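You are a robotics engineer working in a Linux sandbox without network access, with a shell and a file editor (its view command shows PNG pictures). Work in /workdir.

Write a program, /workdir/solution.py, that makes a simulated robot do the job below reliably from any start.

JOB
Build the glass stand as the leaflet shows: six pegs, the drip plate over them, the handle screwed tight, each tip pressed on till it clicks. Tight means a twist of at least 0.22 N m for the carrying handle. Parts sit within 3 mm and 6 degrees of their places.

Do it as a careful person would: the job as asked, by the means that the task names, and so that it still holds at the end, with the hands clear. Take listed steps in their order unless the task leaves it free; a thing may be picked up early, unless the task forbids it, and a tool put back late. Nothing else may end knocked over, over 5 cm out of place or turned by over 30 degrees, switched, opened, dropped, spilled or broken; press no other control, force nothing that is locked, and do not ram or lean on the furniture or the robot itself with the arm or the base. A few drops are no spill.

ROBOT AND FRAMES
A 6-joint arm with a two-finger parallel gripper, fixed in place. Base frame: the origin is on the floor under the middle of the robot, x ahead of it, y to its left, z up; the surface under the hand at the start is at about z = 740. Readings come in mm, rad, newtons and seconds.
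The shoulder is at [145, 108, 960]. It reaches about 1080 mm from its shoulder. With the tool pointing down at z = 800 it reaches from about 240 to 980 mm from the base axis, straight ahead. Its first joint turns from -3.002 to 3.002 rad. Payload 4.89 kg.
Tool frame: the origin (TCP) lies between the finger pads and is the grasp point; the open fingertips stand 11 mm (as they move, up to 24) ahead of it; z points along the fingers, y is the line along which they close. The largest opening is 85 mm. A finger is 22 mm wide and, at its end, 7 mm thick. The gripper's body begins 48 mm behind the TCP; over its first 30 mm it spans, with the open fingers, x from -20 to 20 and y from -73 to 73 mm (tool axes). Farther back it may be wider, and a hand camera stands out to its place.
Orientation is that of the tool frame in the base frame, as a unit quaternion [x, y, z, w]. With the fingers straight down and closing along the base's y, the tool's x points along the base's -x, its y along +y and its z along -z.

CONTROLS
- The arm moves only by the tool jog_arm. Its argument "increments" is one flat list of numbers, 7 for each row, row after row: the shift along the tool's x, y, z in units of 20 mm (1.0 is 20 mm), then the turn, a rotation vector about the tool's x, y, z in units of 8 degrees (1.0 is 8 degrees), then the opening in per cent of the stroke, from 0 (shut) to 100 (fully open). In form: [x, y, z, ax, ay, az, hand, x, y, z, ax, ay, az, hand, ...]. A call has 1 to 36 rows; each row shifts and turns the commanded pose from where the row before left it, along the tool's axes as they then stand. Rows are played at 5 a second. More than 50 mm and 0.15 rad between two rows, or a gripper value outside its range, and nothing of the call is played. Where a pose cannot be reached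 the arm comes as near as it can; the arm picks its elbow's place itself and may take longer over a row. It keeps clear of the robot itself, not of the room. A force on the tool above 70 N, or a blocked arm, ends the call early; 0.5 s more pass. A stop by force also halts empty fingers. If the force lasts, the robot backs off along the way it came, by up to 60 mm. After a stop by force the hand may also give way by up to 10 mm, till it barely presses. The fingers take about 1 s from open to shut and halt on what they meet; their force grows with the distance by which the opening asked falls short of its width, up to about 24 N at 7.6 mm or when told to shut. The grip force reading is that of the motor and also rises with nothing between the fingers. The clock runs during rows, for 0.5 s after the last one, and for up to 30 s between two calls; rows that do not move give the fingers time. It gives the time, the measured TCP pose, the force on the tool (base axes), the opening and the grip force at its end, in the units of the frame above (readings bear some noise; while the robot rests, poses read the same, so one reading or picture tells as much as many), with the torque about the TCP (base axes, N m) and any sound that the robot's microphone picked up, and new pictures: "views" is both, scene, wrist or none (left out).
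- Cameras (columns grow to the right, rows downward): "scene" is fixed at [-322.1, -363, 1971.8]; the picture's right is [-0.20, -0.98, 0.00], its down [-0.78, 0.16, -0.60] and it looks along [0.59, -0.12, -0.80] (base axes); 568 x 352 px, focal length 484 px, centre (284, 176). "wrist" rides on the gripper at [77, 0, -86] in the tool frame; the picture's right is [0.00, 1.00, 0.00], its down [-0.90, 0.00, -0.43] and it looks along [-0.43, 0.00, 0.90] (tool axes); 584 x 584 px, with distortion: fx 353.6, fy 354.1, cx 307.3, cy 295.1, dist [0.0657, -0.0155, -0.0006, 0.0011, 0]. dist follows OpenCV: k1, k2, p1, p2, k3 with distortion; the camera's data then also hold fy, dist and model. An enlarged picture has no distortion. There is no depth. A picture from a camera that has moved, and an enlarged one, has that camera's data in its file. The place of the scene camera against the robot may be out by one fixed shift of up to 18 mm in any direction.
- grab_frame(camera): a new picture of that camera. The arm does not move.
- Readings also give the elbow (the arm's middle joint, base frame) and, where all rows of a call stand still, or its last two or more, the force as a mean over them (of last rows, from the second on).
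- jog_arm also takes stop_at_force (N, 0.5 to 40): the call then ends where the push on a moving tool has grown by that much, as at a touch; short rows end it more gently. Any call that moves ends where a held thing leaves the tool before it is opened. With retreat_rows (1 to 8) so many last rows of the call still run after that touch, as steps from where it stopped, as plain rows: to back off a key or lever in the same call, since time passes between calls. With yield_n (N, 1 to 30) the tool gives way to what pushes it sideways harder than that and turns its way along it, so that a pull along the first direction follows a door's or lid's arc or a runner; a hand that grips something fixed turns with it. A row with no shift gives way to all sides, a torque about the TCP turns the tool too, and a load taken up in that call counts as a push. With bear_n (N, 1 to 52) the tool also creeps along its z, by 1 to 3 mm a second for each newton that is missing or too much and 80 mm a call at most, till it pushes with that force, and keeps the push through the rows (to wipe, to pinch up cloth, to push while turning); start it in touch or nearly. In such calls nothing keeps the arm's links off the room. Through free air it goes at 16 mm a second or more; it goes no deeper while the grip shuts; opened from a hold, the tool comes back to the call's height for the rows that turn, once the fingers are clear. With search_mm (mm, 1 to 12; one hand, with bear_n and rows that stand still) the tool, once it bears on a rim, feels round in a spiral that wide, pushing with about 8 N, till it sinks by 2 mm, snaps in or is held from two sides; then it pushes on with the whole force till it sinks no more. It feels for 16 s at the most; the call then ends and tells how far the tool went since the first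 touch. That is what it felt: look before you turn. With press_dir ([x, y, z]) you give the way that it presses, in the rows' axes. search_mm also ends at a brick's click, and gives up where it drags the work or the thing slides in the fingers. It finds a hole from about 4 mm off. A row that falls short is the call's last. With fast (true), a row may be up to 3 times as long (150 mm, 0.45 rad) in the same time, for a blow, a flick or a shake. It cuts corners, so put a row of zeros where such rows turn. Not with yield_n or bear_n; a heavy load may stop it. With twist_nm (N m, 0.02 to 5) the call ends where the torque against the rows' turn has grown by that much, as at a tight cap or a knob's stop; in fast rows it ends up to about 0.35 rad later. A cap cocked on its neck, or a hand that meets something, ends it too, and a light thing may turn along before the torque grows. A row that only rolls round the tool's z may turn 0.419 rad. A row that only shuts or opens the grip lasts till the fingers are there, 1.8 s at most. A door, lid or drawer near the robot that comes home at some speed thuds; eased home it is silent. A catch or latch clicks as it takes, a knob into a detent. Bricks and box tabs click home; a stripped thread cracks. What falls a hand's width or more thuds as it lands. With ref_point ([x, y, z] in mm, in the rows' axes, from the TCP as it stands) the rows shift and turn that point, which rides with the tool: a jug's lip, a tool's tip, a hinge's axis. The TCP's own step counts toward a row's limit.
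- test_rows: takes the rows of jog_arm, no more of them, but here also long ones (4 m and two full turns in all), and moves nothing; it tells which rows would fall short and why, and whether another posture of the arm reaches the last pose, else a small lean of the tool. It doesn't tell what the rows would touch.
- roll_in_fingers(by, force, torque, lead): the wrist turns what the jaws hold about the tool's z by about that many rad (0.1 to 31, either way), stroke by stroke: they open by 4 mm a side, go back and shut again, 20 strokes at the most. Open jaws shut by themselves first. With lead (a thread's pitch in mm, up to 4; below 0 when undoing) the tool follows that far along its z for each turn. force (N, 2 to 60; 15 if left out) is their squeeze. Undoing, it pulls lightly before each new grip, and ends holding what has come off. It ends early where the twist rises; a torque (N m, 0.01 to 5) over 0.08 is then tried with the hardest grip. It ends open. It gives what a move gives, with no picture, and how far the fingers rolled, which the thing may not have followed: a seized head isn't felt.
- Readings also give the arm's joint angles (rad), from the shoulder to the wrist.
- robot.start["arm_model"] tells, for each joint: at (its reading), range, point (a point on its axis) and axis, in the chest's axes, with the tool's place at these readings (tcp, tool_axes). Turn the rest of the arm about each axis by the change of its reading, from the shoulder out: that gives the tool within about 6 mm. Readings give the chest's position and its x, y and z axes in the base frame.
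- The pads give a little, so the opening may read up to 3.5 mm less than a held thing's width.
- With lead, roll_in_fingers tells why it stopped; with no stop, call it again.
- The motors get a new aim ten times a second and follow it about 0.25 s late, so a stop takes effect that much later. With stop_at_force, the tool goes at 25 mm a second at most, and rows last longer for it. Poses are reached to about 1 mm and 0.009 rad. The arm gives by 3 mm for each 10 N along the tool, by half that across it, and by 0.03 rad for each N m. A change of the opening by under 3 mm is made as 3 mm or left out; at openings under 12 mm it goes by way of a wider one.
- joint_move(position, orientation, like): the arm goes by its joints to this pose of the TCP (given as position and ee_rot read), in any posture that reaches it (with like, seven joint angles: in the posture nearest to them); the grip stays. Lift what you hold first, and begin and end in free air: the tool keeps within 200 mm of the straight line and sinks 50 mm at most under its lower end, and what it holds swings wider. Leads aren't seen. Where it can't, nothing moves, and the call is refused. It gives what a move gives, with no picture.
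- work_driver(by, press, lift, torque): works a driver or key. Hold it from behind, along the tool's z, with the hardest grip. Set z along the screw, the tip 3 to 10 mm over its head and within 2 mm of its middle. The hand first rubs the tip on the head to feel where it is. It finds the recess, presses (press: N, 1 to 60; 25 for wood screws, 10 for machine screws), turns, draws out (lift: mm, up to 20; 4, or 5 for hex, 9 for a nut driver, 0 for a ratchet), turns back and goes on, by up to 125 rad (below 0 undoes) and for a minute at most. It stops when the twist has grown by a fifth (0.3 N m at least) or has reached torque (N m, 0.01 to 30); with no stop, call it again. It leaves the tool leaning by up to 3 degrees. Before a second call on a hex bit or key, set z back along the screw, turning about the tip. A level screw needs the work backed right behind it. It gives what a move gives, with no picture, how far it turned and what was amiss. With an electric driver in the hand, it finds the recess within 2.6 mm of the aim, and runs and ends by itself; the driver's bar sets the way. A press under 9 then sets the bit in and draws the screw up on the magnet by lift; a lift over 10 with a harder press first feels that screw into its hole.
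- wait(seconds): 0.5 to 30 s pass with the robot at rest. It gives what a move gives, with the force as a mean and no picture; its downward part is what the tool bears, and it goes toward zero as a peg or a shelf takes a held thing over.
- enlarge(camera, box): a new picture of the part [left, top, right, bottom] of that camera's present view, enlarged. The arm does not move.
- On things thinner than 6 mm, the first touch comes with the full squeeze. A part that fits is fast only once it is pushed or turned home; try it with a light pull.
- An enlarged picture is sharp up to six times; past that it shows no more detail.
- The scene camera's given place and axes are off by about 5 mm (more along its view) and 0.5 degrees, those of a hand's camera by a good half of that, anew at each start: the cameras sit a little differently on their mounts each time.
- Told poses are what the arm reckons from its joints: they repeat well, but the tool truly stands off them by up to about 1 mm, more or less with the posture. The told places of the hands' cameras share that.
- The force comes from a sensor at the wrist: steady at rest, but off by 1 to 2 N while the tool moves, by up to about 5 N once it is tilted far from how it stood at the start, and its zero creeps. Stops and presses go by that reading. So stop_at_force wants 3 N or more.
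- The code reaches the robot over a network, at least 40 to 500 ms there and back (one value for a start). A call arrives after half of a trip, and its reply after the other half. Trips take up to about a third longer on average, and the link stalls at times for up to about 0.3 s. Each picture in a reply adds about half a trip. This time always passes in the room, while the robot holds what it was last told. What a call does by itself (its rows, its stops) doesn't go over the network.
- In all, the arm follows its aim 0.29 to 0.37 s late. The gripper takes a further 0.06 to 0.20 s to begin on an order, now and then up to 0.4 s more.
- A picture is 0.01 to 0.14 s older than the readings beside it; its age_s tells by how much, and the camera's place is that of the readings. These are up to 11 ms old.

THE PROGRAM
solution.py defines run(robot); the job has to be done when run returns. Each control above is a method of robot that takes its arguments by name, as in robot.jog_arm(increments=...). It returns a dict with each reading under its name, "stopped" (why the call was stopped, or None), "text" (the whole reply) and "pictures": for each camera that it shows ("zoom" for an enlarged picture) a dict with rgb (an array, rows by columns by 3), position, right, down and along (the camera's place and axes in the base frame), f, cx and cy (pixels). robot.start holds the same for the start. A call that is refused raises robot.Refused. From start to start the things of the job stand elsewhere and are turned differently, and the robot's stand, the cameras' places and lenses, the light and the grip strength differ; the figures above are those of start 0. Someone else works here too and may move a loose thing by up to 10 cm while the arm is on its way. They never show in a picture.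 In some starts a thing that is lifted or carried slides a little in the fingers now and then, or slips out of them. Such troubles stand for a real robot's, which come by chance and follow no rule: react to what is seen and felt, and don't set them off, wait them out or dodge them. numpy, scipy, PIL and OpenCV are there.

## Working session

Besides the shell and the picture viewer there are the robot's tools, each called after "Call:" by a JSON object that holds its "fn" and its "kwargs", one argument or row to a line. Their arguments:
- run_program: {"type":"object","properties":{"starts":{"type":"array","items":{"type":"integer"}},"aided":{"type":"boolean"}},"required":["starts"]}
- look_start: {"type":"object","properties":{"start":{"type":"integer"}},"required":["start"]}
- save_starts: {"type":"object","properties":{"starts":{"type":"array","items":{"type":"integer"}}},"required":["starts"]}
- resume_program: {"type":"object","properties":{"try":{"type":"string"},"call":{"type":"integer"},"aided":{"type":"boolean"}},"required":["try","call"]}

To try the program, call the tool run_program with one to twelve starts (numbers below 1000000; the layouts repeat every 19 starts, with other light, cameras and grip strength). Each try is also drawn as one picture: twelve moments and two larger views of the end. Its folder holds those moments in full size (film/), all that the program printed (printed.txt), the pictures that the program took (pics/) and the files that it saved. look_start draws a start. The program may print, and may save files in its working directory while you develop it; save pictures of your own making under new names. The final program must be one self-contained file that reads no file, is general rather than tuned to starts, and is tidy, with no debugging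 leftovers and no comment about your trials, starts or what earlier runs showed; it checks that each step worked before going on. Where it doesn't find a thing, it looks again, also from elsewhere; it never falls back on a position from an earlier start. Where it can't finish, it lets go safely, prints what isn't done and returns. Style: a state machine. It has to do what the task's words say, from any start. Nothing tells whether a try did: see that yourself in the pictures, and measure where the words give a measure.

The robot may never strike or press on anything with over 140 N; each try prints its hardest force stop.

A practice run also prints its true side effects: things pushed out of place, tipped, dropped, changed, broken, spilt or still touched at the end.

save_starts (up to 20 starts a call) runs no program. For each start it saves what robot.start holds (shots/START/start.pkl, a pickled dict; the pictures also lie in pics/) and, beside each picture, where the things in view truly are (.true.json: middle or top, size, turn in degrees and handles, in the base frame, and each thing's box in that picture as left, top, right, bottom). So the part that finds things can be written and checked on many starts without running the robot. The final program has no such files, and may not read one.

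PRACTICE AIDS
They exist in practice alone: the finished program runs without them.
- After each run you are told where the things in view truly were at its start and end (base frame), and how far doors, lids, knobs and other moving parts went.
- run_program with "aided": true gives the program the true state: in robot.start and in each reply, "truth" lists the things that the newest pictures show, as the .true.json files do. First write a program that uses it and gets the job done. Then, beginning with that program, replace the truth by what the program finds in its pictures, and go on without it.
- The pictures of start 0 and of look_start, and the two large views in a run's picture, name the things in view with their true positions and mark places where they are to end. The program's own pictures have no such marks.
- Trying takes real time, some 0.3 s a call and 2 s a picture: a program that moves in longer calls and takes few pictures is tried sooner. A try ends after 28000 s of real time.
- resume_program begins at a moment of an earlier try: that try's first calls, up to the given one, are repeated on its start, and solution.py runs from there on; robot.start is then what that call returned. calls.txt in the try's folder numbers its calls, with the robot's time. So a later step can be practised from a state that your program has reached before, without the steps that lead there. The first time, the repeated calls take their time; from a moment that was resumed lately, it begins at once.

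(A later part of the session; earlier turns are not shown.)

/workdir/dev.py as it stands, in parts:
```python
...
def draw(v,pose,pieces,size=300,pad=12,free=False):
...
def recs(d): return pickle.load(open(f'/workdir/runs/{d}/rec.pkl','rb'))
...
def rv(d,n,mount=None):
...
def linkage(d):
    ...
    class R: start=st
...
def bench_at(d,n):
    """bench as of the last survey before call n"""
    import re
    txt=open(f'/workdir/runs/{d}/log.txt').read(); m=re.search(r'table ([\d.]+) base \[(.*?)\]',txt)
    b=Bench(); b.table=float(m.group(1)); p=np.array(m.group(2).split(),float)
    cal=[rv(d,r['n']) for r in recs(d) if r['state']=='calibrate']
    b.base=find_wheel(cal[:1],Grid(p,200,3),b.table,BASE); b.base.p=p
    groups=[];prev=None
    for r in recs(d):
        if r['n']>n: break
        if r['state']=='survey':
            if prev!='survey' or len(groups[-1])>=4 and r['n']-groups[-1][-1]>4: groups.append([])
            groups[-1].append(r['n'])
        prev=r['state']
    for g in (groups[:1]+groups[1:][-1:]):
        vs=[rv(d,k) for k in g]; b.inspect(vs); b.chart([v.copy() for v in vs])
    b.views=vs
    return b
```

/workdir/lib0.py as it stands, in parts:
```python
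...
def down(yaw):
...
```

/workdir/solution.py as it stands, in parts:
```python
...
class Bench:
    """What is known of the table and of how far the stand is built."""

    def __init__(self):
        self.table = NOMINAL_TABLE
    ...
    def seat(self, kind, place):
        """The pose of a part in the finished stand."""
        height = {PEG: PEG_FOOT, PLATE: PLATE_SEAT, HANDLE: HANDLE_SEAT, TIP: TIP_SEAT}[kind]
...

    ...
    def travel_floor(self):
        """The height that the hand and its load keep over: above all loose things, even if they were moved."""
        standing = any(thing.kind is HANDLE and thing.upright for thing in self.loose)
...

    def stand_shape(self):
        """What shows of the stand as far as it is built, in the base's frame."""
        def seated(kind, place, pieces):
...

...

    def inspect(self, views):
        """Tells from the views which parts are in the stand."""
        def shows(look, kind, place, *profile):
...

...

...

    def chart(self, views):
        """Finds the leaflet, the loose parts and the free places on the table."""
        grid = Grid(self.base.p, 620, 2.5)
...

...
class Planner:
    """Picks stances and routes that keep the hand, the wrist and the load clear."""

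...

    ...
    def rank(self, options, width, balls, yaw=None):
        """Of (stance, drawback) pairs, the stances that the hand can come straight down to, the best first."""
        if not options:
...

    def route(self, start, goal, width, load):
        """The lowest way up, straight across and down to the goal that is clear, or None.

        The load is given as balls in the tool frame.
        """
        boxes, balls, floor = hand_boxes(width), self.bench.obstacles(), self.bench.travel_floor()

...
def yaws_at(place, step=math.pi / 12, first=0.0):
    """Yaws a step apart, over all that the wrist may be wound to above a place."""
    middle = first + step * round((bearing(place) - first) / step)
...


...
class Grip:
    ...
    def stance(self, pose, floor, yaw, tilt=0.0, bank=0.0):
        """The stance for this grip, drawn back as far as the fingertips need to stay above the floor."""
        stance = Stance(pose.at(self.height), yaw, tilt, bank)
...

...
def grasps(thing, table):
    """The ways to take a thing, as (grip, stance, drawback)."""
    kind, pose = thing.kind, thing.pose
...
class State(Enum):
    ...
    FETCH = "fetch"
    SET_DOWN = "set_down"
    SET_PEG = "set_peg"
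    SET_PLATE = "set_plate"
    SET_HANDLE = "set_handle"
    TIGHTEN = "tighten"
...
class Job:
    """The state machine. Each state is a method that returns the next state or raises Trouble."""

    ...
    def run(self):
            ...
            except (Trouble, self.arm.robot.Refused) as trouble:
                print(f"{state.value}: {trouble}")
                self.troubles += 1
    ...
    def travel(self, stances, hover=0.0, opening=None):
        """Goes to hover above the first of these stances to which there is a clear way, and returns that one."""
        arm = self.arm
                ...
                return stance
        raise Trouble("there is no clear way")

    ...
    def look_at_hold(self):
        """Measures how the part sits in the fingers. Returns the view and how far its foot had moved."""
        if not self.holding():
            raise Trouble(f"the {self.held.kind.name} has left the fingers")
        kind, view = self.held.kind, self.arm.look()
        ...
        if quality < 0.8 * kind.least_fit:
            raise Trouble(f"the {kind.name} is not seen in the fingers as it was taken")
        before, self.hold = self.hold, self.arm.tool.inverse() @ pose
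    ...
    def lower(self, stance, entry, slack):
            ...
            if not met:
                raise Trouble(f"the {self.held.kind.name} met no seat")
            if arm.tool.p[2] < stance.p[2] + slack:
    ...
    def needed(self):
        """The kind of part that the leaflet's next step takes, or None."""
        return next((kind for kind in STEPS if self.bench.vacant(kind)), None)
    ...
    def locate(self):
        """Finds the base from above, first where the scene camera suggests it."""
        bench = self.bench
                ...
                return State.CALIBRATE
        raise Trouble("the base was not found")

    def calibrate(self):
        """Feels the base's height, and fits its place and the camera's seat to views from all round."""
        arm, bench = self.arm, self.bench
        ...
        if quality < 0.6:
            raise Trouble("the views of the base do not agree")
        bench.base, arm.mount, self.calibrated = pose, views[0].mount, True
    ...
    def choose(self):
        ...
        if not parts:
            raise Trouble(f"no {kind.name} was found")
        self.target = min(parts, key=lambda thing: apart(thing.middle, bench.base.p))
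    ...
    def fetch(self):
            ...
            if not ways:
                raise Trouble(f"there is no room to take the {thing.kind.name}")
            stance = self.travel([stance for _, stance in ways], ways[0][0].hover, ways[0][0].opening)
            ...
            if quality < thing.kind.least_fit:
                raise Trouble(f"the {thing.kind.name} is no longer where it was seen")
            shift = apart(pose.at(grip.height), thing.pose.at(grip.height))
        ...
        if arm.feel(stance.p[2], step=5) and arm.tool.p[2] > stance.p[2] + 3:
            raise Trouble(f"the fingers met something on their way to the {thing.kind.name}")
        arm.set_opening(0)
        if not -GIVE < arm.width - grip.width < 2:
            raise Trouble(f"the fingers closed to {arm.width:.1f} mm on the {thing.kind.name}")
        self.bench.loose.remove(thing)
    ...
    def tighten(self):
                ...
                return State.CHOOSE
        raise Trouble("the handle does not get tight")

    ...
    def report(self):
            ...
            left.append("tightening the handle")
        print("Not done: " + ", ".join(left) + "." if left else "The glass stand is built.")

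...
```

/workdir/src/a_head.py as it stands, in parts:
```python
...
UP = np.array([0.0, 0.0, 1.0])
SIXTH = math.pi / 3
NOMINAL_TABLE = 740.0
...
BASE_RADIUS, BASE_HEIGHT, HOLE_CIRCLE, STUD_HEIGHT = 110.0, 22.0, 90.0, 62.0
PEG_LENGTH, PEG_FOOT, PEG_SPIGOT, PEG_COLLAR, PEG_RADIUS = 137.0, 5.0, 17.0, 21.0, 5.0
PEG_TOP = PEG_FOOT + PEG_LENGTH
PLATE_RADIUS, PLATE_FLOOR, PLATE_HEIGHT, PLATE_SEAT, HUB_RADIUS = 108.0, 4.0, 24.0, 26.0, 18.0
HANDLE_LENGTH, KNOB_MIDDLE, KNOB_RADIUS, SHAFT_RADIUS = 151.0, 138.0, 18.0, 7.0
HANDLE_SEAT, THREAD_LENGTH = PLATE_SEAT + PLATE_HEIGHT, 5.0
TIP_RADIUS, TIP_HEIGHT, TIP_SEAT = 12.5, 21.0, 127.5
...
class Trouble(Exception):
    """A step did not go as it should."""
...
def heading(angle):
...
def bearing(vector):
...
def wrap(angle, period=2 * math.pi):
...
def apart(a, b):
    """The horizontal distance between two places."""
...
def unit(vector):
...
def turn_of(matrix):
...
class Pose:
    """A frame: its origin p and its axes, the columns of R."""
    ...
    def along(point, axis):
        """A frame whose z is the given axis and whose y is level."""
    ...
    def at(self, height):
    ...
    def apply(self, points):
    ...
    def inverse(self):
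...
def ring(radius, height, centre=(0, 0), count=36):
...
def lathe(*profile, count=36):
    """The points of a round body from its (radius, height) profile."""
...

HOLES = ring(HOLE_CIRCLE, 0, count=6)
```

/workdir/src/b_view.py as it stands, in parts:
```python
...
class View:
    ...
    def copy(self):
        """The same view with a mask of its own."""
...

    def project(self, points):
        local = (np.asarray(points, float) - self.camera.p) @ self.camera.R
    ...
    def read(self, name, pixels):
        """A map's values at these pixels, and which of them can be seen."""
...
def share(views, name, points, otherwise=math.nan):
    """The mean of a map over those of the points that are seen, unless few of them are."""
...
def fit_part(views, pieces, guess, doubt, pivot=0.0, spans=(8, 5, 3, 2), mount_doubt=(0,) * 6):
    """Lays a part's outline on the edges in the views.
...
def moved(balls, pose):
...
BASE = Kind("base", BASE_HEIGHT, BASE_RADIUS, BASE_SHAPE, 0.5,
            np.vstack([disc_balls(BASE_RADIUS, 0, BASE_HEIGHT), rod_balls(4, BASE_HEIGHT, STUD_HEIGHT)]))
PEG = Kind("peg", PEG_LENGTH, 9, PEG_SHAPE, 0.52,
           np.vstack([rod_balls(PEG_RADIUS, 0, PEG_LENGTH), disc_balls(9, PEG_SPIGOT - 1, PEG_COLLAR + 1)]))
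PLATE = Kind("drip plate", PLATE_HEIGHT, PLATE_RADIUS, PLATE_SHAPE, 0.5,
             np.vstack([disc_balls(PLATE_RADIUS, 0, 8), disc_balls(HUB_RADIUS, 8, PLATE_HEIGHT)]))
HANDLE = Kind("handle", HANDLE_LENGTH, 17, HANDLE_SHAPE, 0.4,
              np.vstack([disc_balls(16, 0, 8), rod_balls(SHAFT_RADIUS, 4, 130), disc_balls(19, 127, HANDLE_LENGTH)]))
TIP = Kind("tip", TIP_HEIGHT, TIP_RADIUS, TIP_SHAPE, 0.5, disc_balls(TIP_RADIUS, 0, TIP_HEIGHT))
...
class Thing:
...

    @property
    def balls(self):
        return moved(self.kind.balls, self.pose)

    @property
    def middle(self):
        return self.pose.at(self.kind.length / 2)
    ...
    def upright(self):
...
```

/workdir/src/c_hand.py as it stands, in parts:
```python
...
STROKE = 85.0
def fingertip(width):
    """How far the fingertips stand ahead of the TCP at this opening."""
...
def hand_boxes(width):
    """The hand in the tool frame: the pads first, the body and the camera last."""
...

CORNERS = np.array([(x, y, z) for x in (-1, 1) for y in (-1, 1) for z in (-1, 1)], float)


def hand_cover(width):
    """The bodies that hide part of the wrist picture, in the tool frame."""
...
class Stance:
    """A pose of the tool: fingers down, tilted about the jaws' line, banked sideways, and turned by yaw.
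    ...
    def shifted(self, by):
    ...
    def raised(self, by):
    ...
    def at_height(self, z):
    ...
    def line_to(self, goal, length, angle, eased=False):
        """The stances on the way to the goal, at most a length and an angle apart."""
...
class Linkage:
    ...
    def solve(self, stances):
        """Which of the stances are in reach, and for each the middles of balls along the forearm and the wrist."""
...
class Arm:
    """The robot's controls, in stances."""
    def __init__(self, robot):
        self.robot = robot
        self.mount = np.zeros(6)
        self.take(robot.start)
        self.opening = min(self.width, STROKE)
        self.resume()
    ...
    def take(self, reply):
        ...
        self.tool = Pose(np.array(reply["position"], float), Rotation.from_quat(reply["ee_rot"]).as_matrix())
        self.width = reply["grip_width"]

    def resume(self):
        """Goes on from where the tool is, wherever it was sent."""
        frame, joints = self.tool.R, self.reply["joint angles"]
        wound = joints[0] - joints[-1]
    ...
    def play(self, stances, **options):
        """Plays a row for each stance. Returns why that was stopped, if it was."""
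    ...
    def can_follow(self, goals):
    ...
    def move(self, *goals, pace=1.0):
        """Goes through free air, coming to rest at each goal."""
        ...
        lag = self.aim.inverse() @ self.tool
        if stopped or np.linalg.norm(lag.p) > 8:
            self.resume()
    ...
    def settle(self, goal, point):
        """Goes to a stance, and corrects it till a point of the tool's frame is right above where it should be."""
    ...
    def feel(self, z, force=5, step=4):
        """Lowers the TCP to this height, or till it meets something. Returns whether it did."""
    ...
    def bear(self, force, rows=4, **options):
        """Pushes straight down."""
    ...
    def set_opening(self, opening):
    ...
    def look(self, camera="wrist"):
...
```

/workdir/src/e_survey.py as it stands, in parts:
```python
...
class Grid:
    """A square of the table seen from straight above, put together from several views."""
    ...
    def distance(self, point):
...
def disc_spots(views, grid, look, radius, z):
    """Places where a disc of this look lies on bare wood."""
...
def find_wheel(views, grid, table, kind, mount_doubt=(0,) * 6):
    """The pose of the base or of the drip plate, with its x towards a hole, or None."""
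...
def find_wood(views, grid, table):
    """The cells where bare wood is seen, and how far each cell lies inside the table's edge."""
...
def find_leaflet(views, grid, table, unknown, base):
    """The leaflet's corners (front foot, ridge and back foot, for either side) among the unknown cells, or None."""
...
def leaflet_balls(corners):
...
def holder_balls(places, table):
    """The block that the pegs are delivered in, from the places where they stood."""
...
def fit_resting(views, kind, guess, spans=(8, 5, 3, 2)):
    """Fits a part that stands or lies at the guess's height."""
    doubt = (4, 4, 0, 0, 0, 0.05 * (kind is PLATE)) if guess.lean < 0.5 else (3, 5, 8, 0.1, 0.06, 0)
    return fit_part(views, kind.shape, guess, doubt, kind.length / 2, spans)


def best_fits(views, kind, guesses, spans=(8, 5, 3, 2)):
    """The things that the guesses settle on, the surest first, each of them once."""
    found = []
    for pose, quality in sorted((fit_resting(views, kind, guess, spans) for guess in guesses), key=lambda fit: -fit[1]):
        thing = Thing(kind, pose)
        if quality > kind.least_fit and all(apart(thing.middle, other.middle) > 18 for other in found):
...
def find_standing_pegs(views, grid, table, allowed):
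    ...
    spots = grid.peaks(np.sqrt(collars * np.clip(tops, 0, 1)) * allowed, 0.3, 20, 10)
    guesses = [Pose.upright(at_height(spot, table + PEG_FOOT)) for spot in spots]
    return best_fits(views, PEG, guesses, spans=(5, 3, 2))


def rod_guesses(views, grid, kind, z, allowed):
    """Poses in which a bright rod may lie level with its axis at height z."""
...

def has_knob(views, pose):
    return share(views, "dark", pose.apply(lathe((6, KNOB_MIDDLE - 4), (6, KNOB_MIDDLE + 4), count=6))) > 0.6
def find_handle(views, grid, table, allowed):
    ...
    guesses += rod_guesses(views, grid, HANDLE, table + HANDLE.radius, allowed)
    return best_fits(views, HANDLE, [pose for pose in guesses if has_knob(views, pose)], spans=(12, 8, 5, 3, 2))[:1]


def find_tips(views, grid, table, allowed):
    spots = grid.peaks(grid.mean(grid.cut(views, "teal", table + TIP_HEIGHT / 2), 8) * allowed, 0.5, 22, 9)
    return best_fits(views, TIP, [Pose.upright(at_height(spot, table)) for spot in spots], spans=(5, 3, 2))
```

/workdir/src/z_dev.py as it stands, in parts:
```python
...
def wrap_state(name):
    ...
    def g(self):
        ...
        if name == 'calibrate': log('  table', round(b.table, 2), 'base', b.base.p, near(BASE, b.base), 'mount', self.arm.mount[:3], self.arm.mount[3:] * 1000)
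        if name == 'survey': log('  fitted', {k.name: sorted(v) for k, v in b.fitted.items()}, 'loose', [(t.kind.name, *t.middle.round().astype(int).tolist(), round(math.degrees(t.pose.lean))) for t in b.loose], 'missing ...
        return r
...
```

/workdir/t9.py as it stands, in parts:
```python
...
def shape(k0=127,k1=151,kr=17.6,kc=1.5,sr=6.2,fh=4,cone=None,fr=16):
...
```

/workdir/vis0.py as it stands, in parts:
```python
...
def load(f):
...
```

```bash
cd /workdir && cat > t40.py <<'E'
from dev import *
ims=[]
for d in ('016_start50','016_start48','016_start56'):
    for r in recs(d):
        if r['cam']!='wrist' or not r['truth']: continue
        for t in r['truth']:
            if t['name']=='peg tip' and t['tilt']>30 and np.linalg.norm(np.array(t['centre'])-r['p'])<260:
                v=rv(d,r['n']); c=np.array(t['centre'],float); px=v.project(c)
                if not(20<px[0]<564 and 20<px[1]<564): continue
                t0=time.time()
                up=fit_resting([v],TIP,Pose.upright(at_height(c,740)),spans=(14,8,5,3,2))
                fits=[fit_resting([v],TIP,Pose.along(at_height(c,752.4)-heading(a)*10.5,heading(a)),spans=(8,5,3,2)) for a in np.arange(12)*math.pi/6]
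                b=max(fits,key=lambda f:f[1])
                print(d,r['n'],r['state'],'dist',round(np.linalg.norm(c-v.camera.p)),{k:t[k] for k in t if k in('centre','tilt','turn','axis','up')},'up q %.2f'%up[1],'lying',np.array([f[1] for f in fits]),'best dir %.0f lean %.0f'%(math.degrees(bearing(b[0].axis)),math.degrees(b[0].lean)),b[0].at(10.5)-c,round(time.time()-t0,2))
                ims.append(np.vstack([draw(v,up[0],TIP.shape,200),draw(v,b[0],TIP.shape,200)]))
cv2.imwrite('/tmp/m.png',np.hstack(ims[:8]))
print([t for t in recs('016_start50')[-1]['truth'] if t['name']=='peg tip'][0])
E
python3 t40.py
```

```text
016_start50 51 drop dist 264 {'centre': [413.0, -755.0, 752.0], 'tilt': 90} up q 0.65 lying [0.38 1.   1.   0.4  0.73 0.73 0.44 0.75 0.73 0.5  0.69 0.69] best dir 40 lean 92 [ 1.   -1.78 -1.92] 0.33
016_start50 54 close dist 170 {'centre': [413.0, -755.0, 752.0], 'tilt': 90} up q 0.48 lying [0.46 1.   0.98 0.4  0.6  0.6  0.29 0.73 0.69 0.38 0.69 0.69] best dir 40 lean 92 [ 1.13 -1.15 -0.4 ] 0.33
016_start50 57 close dist 217 {'centre': [413.0, -755.0, 752.0], 'tilt': 90} up q 0.69 lying [0.46 0.98 1.   0.5  0.81 0.77 0.48 0.77 0.69 0.54 0.73 0.75] best dir 42 lean 88 [ 1.03 -0.89 -0.81] 0.31
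016_start48 70 drop dist 313 {'centre': [415.0, -425.0, 752.0], 'tilt': 87} up q 0.92 lying [0.6  0.83 1.   0.85 0.54 0.83 0.77 0.73 0.94 0.67 0.56 0.77] best dir 60 lean 89 [-2.24 -1.52  1.29] 0.29
016_start48 73 fetch dist 175 {'centre': [415.0, -425.0, 752.0], 'tilt': 87} up q 0.48 lying [0.52 0.94 1.   0.98 0.54 0.58 0.69 0.73 0.69 0.67 0.71 0.62] best dir 59 lean 89 [-1.98 -1.55  0.33] 0.32
016_start48 83 drop dist 267 {'centre': [414.0, -426.0, 752.0], 'tilt': 90} up q 0.50 lying [0.48 1.   1.   0.94 0.65 0.73 0.56 0.65 0.71 0.62 0.62 0.67] best dir 54 lean 92 [-0.91 -1.29 -0.92] 0.31
016_start48 83 drop dist 276 {'centre': [448.0, -422.0, 752.0], 'tilt': 90} up q 0.90 lying [0.75 0.69 0.92 0.67 0.92 1.   0.88 0.69 0.98 0.69 0.69 0.98] best dir 150 lean 90 [-0.37 -0.97  1.05] 0.31
016_start48 86 close dist 172 {'centre': [414.0, -426.0, 752.0], 'tilt': 90} up q 0.52 lying [0.54 0.98 0.98 0.85 0.6  0.73 0.65 0.73 0.67 0.56 0.67 0.62] best dir 49 lean 100 [-1.79 -0.69  0.68] 0.33
016_start48 86 close dist 185 {'centre': [448.0, -422.0, 752.0], 'tilt': 90} up q 0.83 lying [0.71 0.58 0.75 0.67 0.74 1.   0.7  0.61 0.73 0.55 0.73 0.94] best dir 151 lean 90 [-1.79  0.47  3.38] 0.32
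016_start48 89 close dist 218 {'centre': [414.0, -426.0, 752.0], 'tilt': 90} up q 0.67 lying [0.58 1.   1.   0.69 0.6  0.79 0.77 0.69 0.73 0.54 0.75 0.77] best dir 55 lean 89 [-1.01 -1.23  0.96] 0.33
016_start48 89 close dist 230 {'centre': [448.0, -422.0, 752.0], 'tilt': 90} up q 0.62 lying [0.65 0.81 0.81 0.65 0.98 1.   0.98 0.75 0.85 0.77 0.44 0.71] best dir 150 lean 91 [-0.37 -1.5   1.54] 0.33
016_start56 82 drop dist 305 {'centre': [216.0, -603.0, 752.0], 'tilt': 87} up q 0.74 lying [0.88 0.82 0.66 1.   0.54 0.67 0.94 0.69 0.81 1.   0.71 0.7 ] best dir 86 lean 94 [ 1.29  3.82 -2.  ] 0.32
016_start56 85 fetch dist 282 {'centre': [216.0, -603.0, 752.0], 'tilt': 87} up q 0.00 lying [0. 0. 0. 0. 0. 0. 0. 0. 0. 0. 0. 0.] best dir 0 lean 90 [0.  0.  0.4] 0.01
{'name': 'peg tip', 'centre': [413.0, -755.0, 752.0], 'size': [25.0, 25.0, 21.0], 'yaw': -49.0, 'tilt': 90, 'foot_top_z': [735.0, 770.0]}
```

View /tmp/m.png

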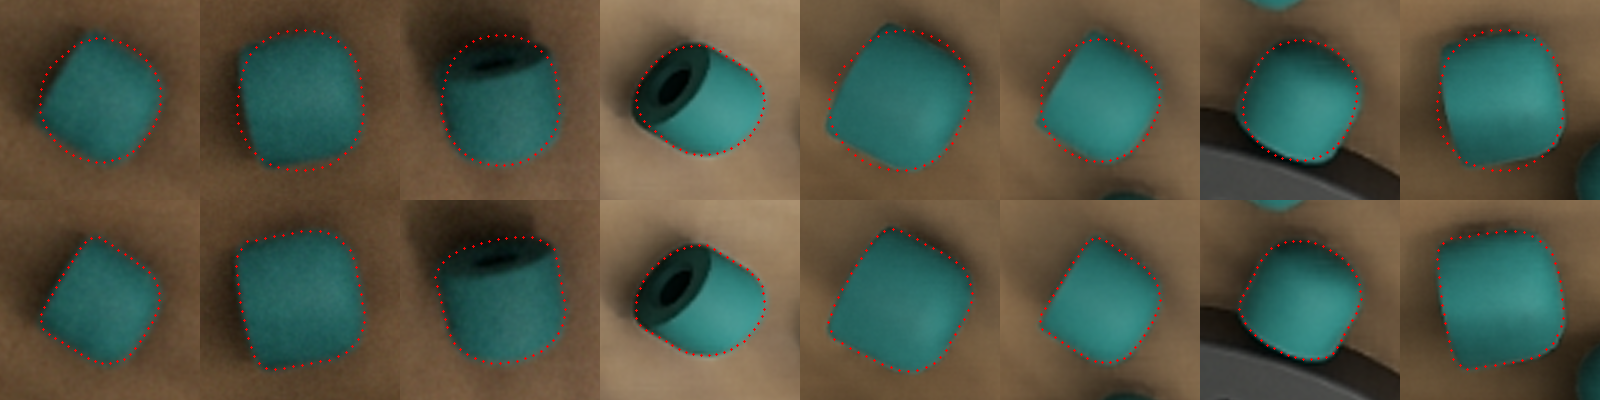

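```bash
cd /workdir && grep -ho "heard: [a-z ,]*" runs/01[2-6]_*/log.txt | sort | uniq -c; grep -h "search_mm" runs/014_start{49,52,53,54}/log.txt | cut -c1-330 | head -8; python3 - <<'E'
import pickle
st=pickle.load(open('/workdir/shots/0/start.pkl','rb')); print(list(st.keys()))
E
```

```text
      3 heard: pop
    101 heard: snap
      3 heard: snap 
      3 heard: thud
      1 heard: thud 
  #157 [250.7] 4r g0 {'bear_n': 12, 'search_mm': 4} p[597.1, -360.1, 793.6] F[-0.2, -0.4, -1.4] Tz0.0 w36.0 j6 -1.068 the tool went since the first touch: [-3.2, -0.4, -0.2] ; stopped in row 4: it sank and bears again, or is held from two sides; the commanded pose is now the measured one
  #231 [376.9] 4r g0 {'bear_n': 12, 'search_mm': 4} p[597.7, -358.7, 938.9] F[2.4, 4.6, 5.6] Tz0.03 w36.0 j6 -1.311 the tool went since the first touch: [-0.7, 1.6, 0.0]
  #312 [570.7] 4r g0 {'bear_n': 12, 'search_mm': 4} p[622.1, -447.7, 897.9] F[-1.1, -0.8, 0.9] Tz0.03 w24.3 j6 0.45 the tool went since the first touch: [-1.8, -0.1, -8.1] ; stopped in row 4: it sank and bears again, or is held from two sides; the commanded pose is now the measured one
  #379 [685.7] 4r g0 {'bear_n': 12, 'search_mm': 4} p[512.6, -334.2, 897.4] F[0.1, 0.8, 0.8] Tz0.01 w24.8 j6 2.529 the tool went since the first touch: [0.7, 1.5, -5.1] ; stopped in row 4: it sank and bears again, or is held from two sides; the commanded pose is now the measured one
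  #154 [247.2] 4r g0 {'bear_n': 12, 'search_mm': 4} p[565.1, -394.0, 795.3] F[-0.8, 0.1, 1.1] Tz0.06 w36.0 j6 -1.133 the tool went since the first touch: [-1.0, 0.1, -33.7] ; stopped in row 4: it sank and bears again, or is held from two sides; the commanded pose is now the measured one
  #177 [289.0] 4r g0 {'bear_n': 12, 'search_mm': 4} p[562.6, -465.4, 795.8] F[0.5, -0.3, 0.9] Tz0.01 w36.0 j6 -1.206 the tool went since the first touch: [-2.4, 0.0, -0.6] ; stopped in row 4: it sank and bears again, or is held from two sides; the commanded pose is now the measured one
  #176 [341.1] 4r g0 {'bear_n': 12, 'search_mm': 4} p[561.5, -393.9, 793.7] F[-1.7, 0.0, 6.0] Tz0.0 w35.9 j6 0.953 the tool went since the first touch: [-2.9, 1.7, -1.7]
  #232 [454.1] 4r g0 {'bear_n': 12, 'search_mm': 4} p[561.5, -392.5, 939.1] F[0.1, -0.4, 1.2] Tz0.01 w35.5 j6 -1.389 the tool went since the first touch: [-4.0, 0.6, -7.1] ; stopped in row 4: it sank and bears again, or is held from two sides; the commanded pose is now the measured one
['stopped', 'text', 'clock', 'position', 'ee_rot', 'contact_force', 'wrist_torque', 'grip_width', 'gripper_force', 'joint angles', 'elbow', 'chest position', 'chest axes', 'pictures', 'arm_model']
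```

```bash
cd /workdir && mkdir -p old && cp -r src old/src_1600 && python3 - <<'E'
import re
def sub(path, old, new):
    s=open(path).read(); assert s.count(old)==1,(path,old,s.count(old)); open(path,'w').write(s.replace(old,new))

# head
sub('src/a_head.py','''PEG_TOP = PEG_FOOT + PEG_LENGTH
''','''PEG_TOP, HOLDER_PITCH = PEG_FOOT + PEG_LENGTH, 50.0
''')
sub('src/a_head.py','''HOLES = ring(HOLE_CIRCLE, 0, count=6)
''','''HOLES = ring(HOLE_CIRCLE, 0, count=6)
CORNERS = np.array(list(itertools.product((-1.0, 1.0), repeat=3)))
''')
sub('src/a_head.py','''    @property
    def lean(self):''','''    @property
    def yaw(self):
        return bearing(self.R[:, 0])

    @property
    def lean(self):''')

# view
sub('src/b_view.py','''    def project(self, points):''','''    def hide_part(self, kind, pose):
        for piece in kind.shape:
            if piece.solid:
                self.hide(pose.apply((piece.points[:, None] + 2 * CORNERS).reshape(-1, 3)))

    def project(self, points):''')

# hand
sub('src/c_hand.py','''CORNERS = np.array([(x, y, z) for x in (-1, 1) for y in (-1, 1) for z in (-1, 1)], float)


''','')
sub('src/c_hand.py','''        self.mount = np.zeros(6)
        self.take(robot.start)''','''        self.mount = np.zeros(6)
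        self.clicks = 0
        self.take(robot.start)''')
sub('src/c_hand.py','''        self.width = reply["grip_width"]
''','''        self.width = reply["grip_width"]
        self.twist = reply["wrist_torque"][2]
        self.clicks += any(line.startswith("heard") and ("snap" in line or "click" in line)
                           for line in reply["text"].splitlines())
''')
sub('src/c_hand.py','''        if stopped or np.linalg.norm(lag.p) > 8:''','''        if stopped or np.linalg.norm(lag.p) > 8 or np.linalg.norm(turn_of(lag.R)) > 0.04:''')

# survey
sub('src/e_survey.py','''    doubt = (4, 4, 0, 0, 0, 0.05 * (kind is PLATE)) if guess.lean < 0.5 else (3, 5, 8, 0.1, 0.06, 0)
    return fit_part(views, kind.shape, guess, doubt, kind.length / 2, spans)
''','''    if guess.lean < 0.5:
        doubt = (4, 4, 0, 0, 0, 0.05 * (kind is PLATE))
    else:
        doubt = (0, 5, 5, 0.3, 0, 0) if kind is TIP else (3, 5, 8, 0.1, 0.06, 0)
    return fit_part(views, kind.shape, guess, doubt, kind.length / 2, spans)


def fit_tip(views, place, table, spans):
    """Fits a tip at about this place: standing or, if that is clearly better, on its side."""
    pose, quality = fit_resting(views, TIP, Pose.upright(at_height(place, table)), spans)
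    if not 0.3 < quality < 0.9:
        return pose, quality
    guesses = [Pose.along(at_height(pose.p, table + TIP_RADIUS) - axis * TIP_HEIGHT / 2, axis)
               for axis in ring(1, 0, count=10)]
    lying = max((fit_resting(views, TIP, guess, spans[-3:]) for guess in guesses), key=lambda fit: fit[1])
    return lying if lying[1] > quality + 0.1 else (pose, quality)
''')
sub('src/e_survey.py','''def best_fits(views, kind, guesses, spans=(8, 5, 3, 2)):
    """The things that the guesses settle on, the surest first, each of them once."""
    found = []
    for pose, quality in sorted((fit_resting(views, kind, guess, spans) for guess in guesses), key=lambda fit: -fit[1]):
''','''def best_fits(kind, fits):
    """The things that these fits show, the surest first, each of them once."""
    found = []
    for pose, quality in sorted(fits, key=lambda fit: -fit[1]):
''')
sub('src/e_survey.py','''    guesses = [Pose.upright(at_height(spot, table + PEG_FOOT)) for spot in spots]
    return best_fits(views, PEG, guesses, spans=(5, 3, 2))
''','''    guesses = [Pose.upright(at_height(spot, table + PEG_FOOT)) for spot in spots]
    return best_fits(PEG, [fit_resting(views, PEG, guess, (5, 3, 2)) for guess in guesses])
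''')
sub('src/e_survey.py','''def has_knob(views, pose):''','''def find_lying_pegs(views, grid, table, allowed):
    guesses = rod_guesses(views, grid, PEG, table + PEG_RADIUS + 2, allowed)
    return best_fits(PEG, [fit_resting(views, PEG, guess) for guess in guesses])


def has_knob(views, pose):''')
sub('src/e_survey.py','''    return best_fits(views, HANDLE, [pose for pose in guesses if has_knob(views, pose)], spans=(12, 8, 5, 3, 2))[:1]
''','''    fits = [fit_resting(views, HANDLE, guess, (12, 8, 5, 3, 2)) for guess in guesses if has_knob(views, guess)]
    return best_fits(HANDLE, fits)[:1]
''')
sub('src/e_survey.py','''    return best_fits(views, TIP, [Pose.upright(at_height(spot, table)) for spot in spots], spans=(5, 3, 2))''',
'''    return best_fits(TIP, [fit_tip(views, spot, table, (5, 3, 2)) for spot in spots])''')
E
cat > src/f_plan.py <<'E'


# ---------------------------------------------------------------- what is where

class Bench:
    """What is known of the table and of how far the stand is built."""

    def __init__(self):
        self.table = NOMINAL_TABLE
        self.base = None
        self.leaflet = None
        self.holder = []
        self.loose = []
        self.missed = []
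        self.free_spots = np.zeros((0, 2))
        self.fitted = {PEG: set(), PLATE: set(), HANDLE: set(), TIP: set()}
        self.tight = False
        self.clicked = set()

    def vacant(self, kind):
        return [place for place in range(6 if kind in (PEG, TIP) else 1) if place not in self.fitted[kind]]

    def needed(self):
        """The kind of part that the leaflet's next step takes, or None."""
        return next((kind for kind in self.fitted if self.vacant(kind)), None)

    def seat(self, kind, place=0):
        """The pose of a part in the finished stand."""
        height = {PEG: PEG_FOOT, PLATE: PLATE_SEAT, HANDLE: HANDLE_SEAT, TIP: TIP_SEAT}[kind]
        return self.base @ Pose.upright(UP * height + (HOLES[place] if kind in (PEG, TIP) else 0))

    def misses(self, thing):
        """How often taking such a thing has failed at its place."""
        return sum(other.kind is thing.kind and apart(other.middle, thing.middle) < 12 for other in self.missed)

    def short_of(self, kind):
        """Whether fewer parts of a kind are known for sure than the stand still needs."""
        return sum(thing.kind is kind and self.misses(thing) < 2 for thing in self.loose) < len(self.vacant(kind))

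    def obstacles(self, without=None):
        """Balls that fill everything on the table but one thing."""
        things = [thing for thing in self.loose if thing is not without]
        if self.base is not None:
            things.append(Thing(BASE, self.base))
            things += [Thing(kind, self.seat(kind, place)) for kind, places in self.fitted.items() for place in places]
        balls = [np.zeros((0, 4))] + [thing.balls for thing in things]
        if self.leaflet is not None:
            balls.append(leaflet_balls(self.leaflet))
        if self.holder:
            balls.append(holder_balls(self.holder, self.table))
        return np.vstack(balls)

    def travel_floor(self):
        """The height that the hand and its load keep over: above all loose things, even if they were moved."""
        tops = [thing.pose.at(thing.kind.length)[2] for thing in self.loose if thing.upright]
        return max([self.table + 2 * KNOB_RADIUS, *tops])

    def stand_shape(self):
        """What shows of the stand as far as it is built, in the base's frame."""
        def seated(kind, place, pieces):
            pose = self.base.inverse() @ self.seat(kind, place)
            return [replace(piece, points=pose.apply(piece.points), solid=False) for piece in pieces]

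        rim, boss, *holes = BASE.shape
        if self.vacant(PLATE):
            pieces = [rim, boss] + [holes[place] for place in self.vacant(PEG)]
        else:
            pieces = [replace(rim, points=np.vstack([rim.points, PLATE.shape[0].points + UP * PLATE_SEAT]))]
        for place in self.fitted[PEG]:
            pieces += seated(TIP, place, TIP.shape) if place in self.fitted[TIP] else seated(PEG, place, PEG.shape[1:])
        return pieces

    def follow_stand(self, views, error):
        """Follows a small shift of the stand, in views that err by about so much. Returns whether it is there."""
        pose, quality = fit_part(views, self.stand_shape(), self.base, (3, 3, 0, 0, 0, 0.03), spans=(12, 8, 5, 3, 2))
        if quality < 0.45:
            return False
        shift, spin = pose.p - self.base.p, wrap(pose.yaw - self.base.yaw)
        change = shift @ shift + (HOLE_CIRCLE * spin) ** 2
        gain = change / (change + error ** 2)
        self.base = Pose.upright(self.base.p + gain * shift, self.base.yaw + gain * spin)
        return True

    def find_stand(self, views):
        """Looks for the stand round its last place, with or without the plate on it. Returns whether it is found."""
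        grid = Grid(self.base.p, 330, 3)
        pose = find_wheel(views, grid, self.table, BASE)
        if pose is None and not self.vacant(PEG):
            pose = find_wheel(views, grid, self.table + PLATE_SEAT, PLATE)
        if pose is not None:
            yaw = self.base.yaw + wrap(pose.yaw - self.base.yaw, SIXTH)
            self.base = Pose.upright(at_height(pose.p, self.table), yaw)
        return pose is not None

    def inspect(self, views):
        """Tells from the views which parts are in the stand."""
        def shows(look, kind, place, *profile):
            return share(views, look, self.seat(kind, place).apply(lathe(*profile, count=12))) > 0.5

        def has_peg(place):
            seat = self.seat(PEG, place)
            pose, quality = fit_part(views, PEG.shape, seat, (1, 1, 0, 0.01, 0.01, 0), spans=(4, 3, 2))
            return quality > 0.45 and apart(pose.p, seat.p) < 2.5

        covered = shows("white", PLATE, 0, (45, PLATE_FLOOR), (65, PLATE_FLOOR))
        self.fitted[PLATE] = {0} if covered else set()
        if not covered:
            self.fitted[PEG] = set(filter(has_peg, range(6)))
        self.fitted[HANDLE] = {0} if covered and has_knob(views, self.seat(HANDLE)) else set()
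        self.fitted[TIP] = {place for place in range(6) if shows("teal", TIP, place, (5, 14))}
        self.tight &= bool(self.fitted[HANDLE])
        self.clicked &= self.fitted[TIP]

    def chart(self, views, thorough):
        """Finds the leaflet, the loose parts and the free places on the table."""
        def hide(things):
            for view, thing in itertools.product(views, things):
                view.hide_part(thing.kind, thing.pose)

        views = [view.copy() for view in views]
        grid = Grid(self.base.p, 620, 2.5)
        wood, inside = find_wood(views, grid, self.table)
        allowed = (inside > 0) & (grid.distance(self.base.p) > BASE_RADIUS + 2)
        self.loose = []
        plate = find_wheel(views, grid, self.table, PLATE) if self.vacant(PLATE) else None
        if plate is not None:
            self.loose.append(Thing(PLATE, plate))
            allowed &= grid.distance(plate.p) > PLATE_RADIUS + 2
        leaflet = find_leaflet(views, grid, self.table, allowed & ~wood, self.base.p)
        self.leaflet = self.leaflet if leaflet is None else leaflet
        for view in views if self.leaflet is not None else ():
            view.hide(self.leaflet.reshape(-1, 3))
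        hide([Thing(TIP, self.seat(TIP, place)) for place in self.fitted[TIP]])
        handles = find_handle(views, grid, self.table, allowed) if self.vacant(HANDLE) else []
        hide(handles)
        self.loose += handles + find_tips(views, grid, self.table, allowed)
        pegs = find_standing_pegs(views, grid, self.table, allowed) if self.vacant(PEG) else []
        self.loose += pegs
        self.note_holder([peg.pose.p for peg in pegs])
        if thorough and self.short_of(PEG):
            hide(pegs + [Thing(PEG, self.seat(PEG, place)) for place in self.fitted[PEG]])
            self.loose += find_lying_pegs(views, grid, self.table, allowed)
        roomy = (ndimage.distance_transform_edt(wood) * grid.cell > 45) & (inside > 90)
        self.free_spots = np.column_stack([axis[::12, ::12][roomy[::12, ::12]] for axis in (grid.x, grid.y)])

    def note_holder(self, places):
        """The pegs' holder is wood like the table, so it is known by the pegs that stand in it side by side."""
        paired = [place for place in places if any(abs(apart(place, other) - HOLDER_PITCH) < 4 for other in places)]
        if any(all(apart(place, known) > 6 for known in self.holder) for place in paired):
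            self.holder = paired


# ---------------------------------------------------------------- how to get round it

MARGIN, CEILING, LINK_RADIUS = 15.0, 520.0, 52.0


def ball_gap(some, others):
    if not len(some) or not len(others):
        return math.inf
    return float((cdist(some[:, :3], others[:, :3]) - some[:, 3:] - others[:, 3]).min())


def hand_gap(tool, boxes, balls):
    near = balls[np.linalg.norm(balls[:, :3] - tool.at(-60), axis=1) < 175]
    local = tool.inverse().apply(near[:, :3])
    outside = np.linalg.norm(np.maximum(np.abs(local[:, None] - boxes[:, 0]) - boxes[:, 1], 0), axis=2)
    return float((outside - near[:, 3:]).min(initial=math.inf))


def lowest(tool, boxes):
    return float((tool.apply(boxes[:, 0])[:, 2] - boxes[:, 1] @ np.abs(tool.R[2])).min())


class Planner:
    """Picks stances and routes that keep the hand, the wrist and the load clear."""

    def __init__(self, linkage, bench):
        self.linkage, self.bench = linkage, bench
        self.failed = []

    def arm_gaps(self, stances, balls):
        reached, links = self.linkage.solve(stances)
        tall = balls[balls[:, 2] > links[..., 2].min() - 100]
        gaps = [ball_gap(np.column_stack([middles, np.full(len(middles), LINK_RADIUS)]), tall) for middles in links]
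        gaps = np.minimum(gaps, links[..., 2].min(1) - LINK_RADIUS - self.bench.table)
        return np.where(reached, gaps, -math.inf)

    def failures(self, stance):
        return sum(np.linalg.norm(other.p - stance.p) < 8 and np.linalg.norm(other.angles - stance.angles) < 0.1
                   for other in self.failed)

    def rank(self, options, width, yaw, without=None):
        """Of (stance, drawback) pairs, the stances that the hand can come straight down to, the best first."""
        if not options:
            return []
        boxes, balls, scored = hand_boxes(width), self.bench.obstacles(without), []
        for (stance, drawback), gap in zip(options, self.arm_gaps([stance for stance, _ in options], balls)):
            gap = min(gap, 16, lowest(stance.pose, boxes[4:]) - self.bench.table)
            for lift in range(0, 200, 20):
                if gap > 2:
                    gap = min(gap, hand_gap(stance.raised(lift).pose, boxes, balls))
            if gap > 2:
                scored.append((gap - drawback - 1.5 * abs(stance.yaw - yaw) - 5 * self.failures(stance), stance))
        return [stance for _, stance in sorted(scored, key=lambda entry: -entry[0])]

    def route(self, start, goal, width, load):
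        """The lowest way up, straight across and down to the goal that is clear, or None.

        The load is given as balls in the tool frame.
        """
        boxes, balls, floor = hand_boxes(width), self.bench.obstacles(), self.bench.travel_floor()

        def least_height(stance):
            for z in np.arange(floor, self.bench.table + CEILING, 15):
                tool = stance.at_height(z).pose
                carried = moved(load, tool)
                bottom = min(lowest(tool, boxes), (carried[:, 2] - carried[:, 3]).min(initial=math.inf))
                high = balls[balls[:, 2] + balls[:, 3] > bottom - MARGIN - 1]
                if bottom > floor + MARGIN and min(hand_gap(tool, boxes, high), ball_gap(carried, high)) > MARGIN:
                    return z
            return math.inf

        def heights_above(end):
            heights = end.p[2] + np.arange(0, 400, 15)
            return heights[self.linkage.solve([end.at_height(z) for z in heights])[0] | (heights == end.p[2])]

        line = [start] + start.line_to(goal.at_height(start.p[2]), 15, 0.12)
        least = np.array([least_height(stance) for stance in line])
        for first, last in sorted(itertools.product(heights_above(start), heights_above(goal)),
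                                  key=lambda ends: sum(ends) + max(ends) / 2):
            heights = np.linspace(first, last, len(line))
            if (heights >= least).all():
                tight = self.arm_gaps([stance.at_height(z) for stance, z in zip(line, heights)], balls) < MARGIN
                if not tight[1:].any():
                    return [start.at_height(first), goal.at_height(last), goal]
                least[1:][tight[1:]] = heights[1:][tight[1:]] + 10
        return None


def yaws_at(place, step=math.pi / 12, first=0.0):
    """Yaws a step apart, over all that the wrist may be wound to above a place."""
    middle = first + step * round((bearing(place) - first) / step)
    return [middle + step * k for k in range(-math.ceil(3.6 / step), 1 + math.ceil(3.6 / step))]


@dataclass(frozen=True)
class Grip:
    """How a part is taken: where on its axis, how deep on the pads, with what widths, and from how high up."""
    height: float
    depth: float
    width: float
    opening: float
    hover: float

    def stance(self, pose, floor, yaw, tilt=0.0, bank=0.0):
        """The stance for this grip, drawn back as far as the fingertips need to stay above the floor."""
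        stance = Stance(pose.at(self.height), yaw, tilt, bank)
        stance = stance.shifted(-self.depth * stance.pose.axis)
        sunk = floor + 2.5 - min(lowest(stance.pose, hand_boxes(width)[:2]) for width in (self.width, self.opening))
        return stance.shifted(max(0.0, sunk) * (UP - math.tan(bank) * heading(yaw + math.pi / 2)))

    def can_stand(self, tilt):
        """Whether the hand clears the table once it has turned a lying part, taken at this tilt, upright."""
        tool = Stance(UP * self.height, 0, tilt - math.copysign(math.pi / 2, tilt)).pose
        return lowest(Pose(tool.at(-self.depth), tool.R), hand_boxes(self.opening)[4:]) > 8


UPRIGHT_GRIPS = {PEG: Grip(123, 0, 10, 28, 45), PLATE: Grip(15, 15, 36, 60, 130),
                 HANDLE: Grip(KNOB_MIDDLE, 7, 36, 60, 55), TIP: Grip(9, 18, 25, 44, 50)}
SIDE_GRIPS = {PEG: [Grip(height, 18, 10, 30, 110) for height in (85, 98, 72, 110)],
              HANDLE: [Grip(height, 14, 14, 34, 110) for height in (85, 72, 98, 110, 60)],
              TIP: [Grip(10, 19, 25, 44, 60)]}


def grasps(thing, table):
    """The ways to take a thing, as (grip, stance, drawback)."""
    kind, pose, grip = thing.kind, thing.pose, UPRIGHT_GRIPS[thing.kind]
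    if kind is PLATE:
        return [(grip, grip.stance(pose, pose.p[2] + PLATE_FLOOR, yaw), 0)
                for yaw in yaws_at(pose.p, SIXTH, pose.yaw + SIXTH / 2)]
    if thing.upright:
        return [(grip, grip.stance(pose, pose.p[2], yaw, tilt), 40 * abs(tilt))
                for tilt in ((0, 0.2, -0.2, 0.4, -0.4) if kind is TIP else (0,)) for yaw in yaws_at(pose.p)]
    ways = []
    for (order, grip), side, slant, bank in itertools.product(enumerate(SIDE_GRIPS[kind]), (1, -1),
                                                              (0.52, 0.35, 0.7), (0, 0.3, -0.3)):
        if grip.can_stand(side * slant):
            drawback = order + 10 * abs(slant - 0.55) + 4 * (side < 0) + 30 * abs(bank)
            ways += [(grip, grip.stance(pose, table, yaw, side * slant, bank), drawback)
                     for yaw in yaws_at(pose.p, 2 * math.pi, bearing(side * pose.axis))]
    return ways


def placing(hold, foot, yaw):
    """The stance that stands a held part upright with its foot at a place."""
    tilt = math.atan2(hold.axis[0], -hold.axis[2])
    return Stance(foot - Stance(UP, yaw, tilt).pose.R @ hold.p, yaw, tilt)
E
cat > src/g_job.py <<'E'


# ---------------------------------------------------------------- the job

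class State(Enum):
    LOCATE = "locate"
    CALIBRATE = "calibrate"
    SURVEY = "survey"
    CHOOSE = "choose"
    FETCH = "fetch"
    SET_DOWN = "set_down"
    SET_PEG = "set_peg"
    SET_PLATE = "set_plate"
    SET_HANDLE = "set_handle"
    TIGHTEN = "tighten"
    SET_TIP = "set_tip"
    PRESS_HOME = "press_home"
    RECOVER = "recover"
    LEAVE = "leave"
    END = "end"


@dataclass(frozen=True)
class Step:
    """How a part goes into the stand.

    A light push leaves it at rest above its seat, give or take the slack. It begins to enter at
    entry above that, and it is measured at hover above that.
    """
    state: State
    rest: float
    slack: float
    entry: float
    hover: float


STEPS = {PEG: Step(State.SET_PEG, 0, 5, PEG_SPIGOT, 25),
         PLATE: Step(State.SET_PLATE, 0, 4, PEG_TOP - PLATE_SEAT, 15),
         HANDLE: Step(State.SET_HANDLE, THREAD_LENGTH, 3.5, STUD_HEIGHT - HANDLE_SEAT - THREAD_LENGTH, 25),
         TIP: Step(State.SET_TIP, 6, 6, PEG_TOP - TIP_SEAT - 6, 45)}
OVERVIEW = 360.0
GRIP_GIVE, ARM_GIVE = 7.0, 0.3
TIGHT_ENOUGH, TIGHT_AIM = 0.3, 0.42
MOST_TROUBLES = 20


class Job:
    """The state machine. Each state is a method that returns the next state or raises Trouble."""

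    def __init__(self, robot):
        self.arm = Arm(robot)
        self.bench = Bench()
        self.planner = Planner(self.arm.linkage, self.bench)
        self.calibrated = False
        self.surveyed_for = None
        self.target = None
        self.held = self.hold = self.grip = self.taken_at = None
        self.tried = []
        self.troubles = 0

    def run(self):
        state = State.LOCATE
        while state is not State.END:
            try:
                state = getattr(self, state.value)()
            except (Trouble, ValueError, self.arm.robot.Refused) as trouble:
                print(f"{state.value}: {trouble}")
                state = self.after_trouble(state)
        self.report()

    def after_trouble(self, state):
        """Notes what was tried, so that something else is tried next, and picks the next state."""
        self.troubles += 1
        self.planner.failed += self.tried
        self.tried = []
        if state is State.FETCH:
            self.bench.missed.append(replace(self.target))
        if state is State.LEAVE:
            return State.END
        return State.RECOVER if self.troubles < MOST_TROUBLES else State.LEAVE

    def report(self):
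        bench = self.bench
        left = [f"{len(bench.vacant(kind))} x {kind.name}" for kind in STEPS if bench.vacant(kind)]
        if bench.fitted[HANDLE] and not bench.tight:
            left.append("screwing the handle tight")
        if bench.fitted[TIP] - bench.clicked:
            left.append(f"pressing home {len(bench.fitted[TIP] - bench.clicked)} x tip")
        print("Not done: " + ", ".join(left) + "." if left else "The glass stand is built.")

    # Moves that the states share.

    def travel(self, stances, hover=0.0, opening=None):
        """Goes to hover above the first of these stances to which there is a clear way, and returns that one."""
        arm = self.arm
        load = moved(self.held.kind.balls, self.hold) if self.held else np.zeros((0, 4))
        for stance in stances[:12]:
            self.tried.append(stance)
            route = self.planner.route(arm.stance, stance.raised(hover), max(arm.width, opening or 0), load)
            if route and arm.can_follow(route + [stance, stance.raised(-20)]):
                if opening is not None and opening != arm.opening:
                    arm.move(route.pop(0))
                    arm.opening = opening
                arm.move(*route, pace=0.5 if self.held else 1.0)
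                return stance
        raise Trouble("there is no clear way")

    def view_from(self, place, height, yaw):
        self.travel([Stance(at_height(place, self.bench.table + height), yaw)], opening=STROKE)
        return self.arm.look()

    def rise(self):
        self.arm.move(self.arm.stance.at_height(max(self.arm.stance.p[2], self.bench.table + OVERVIEW)))

    def touch(self, top):
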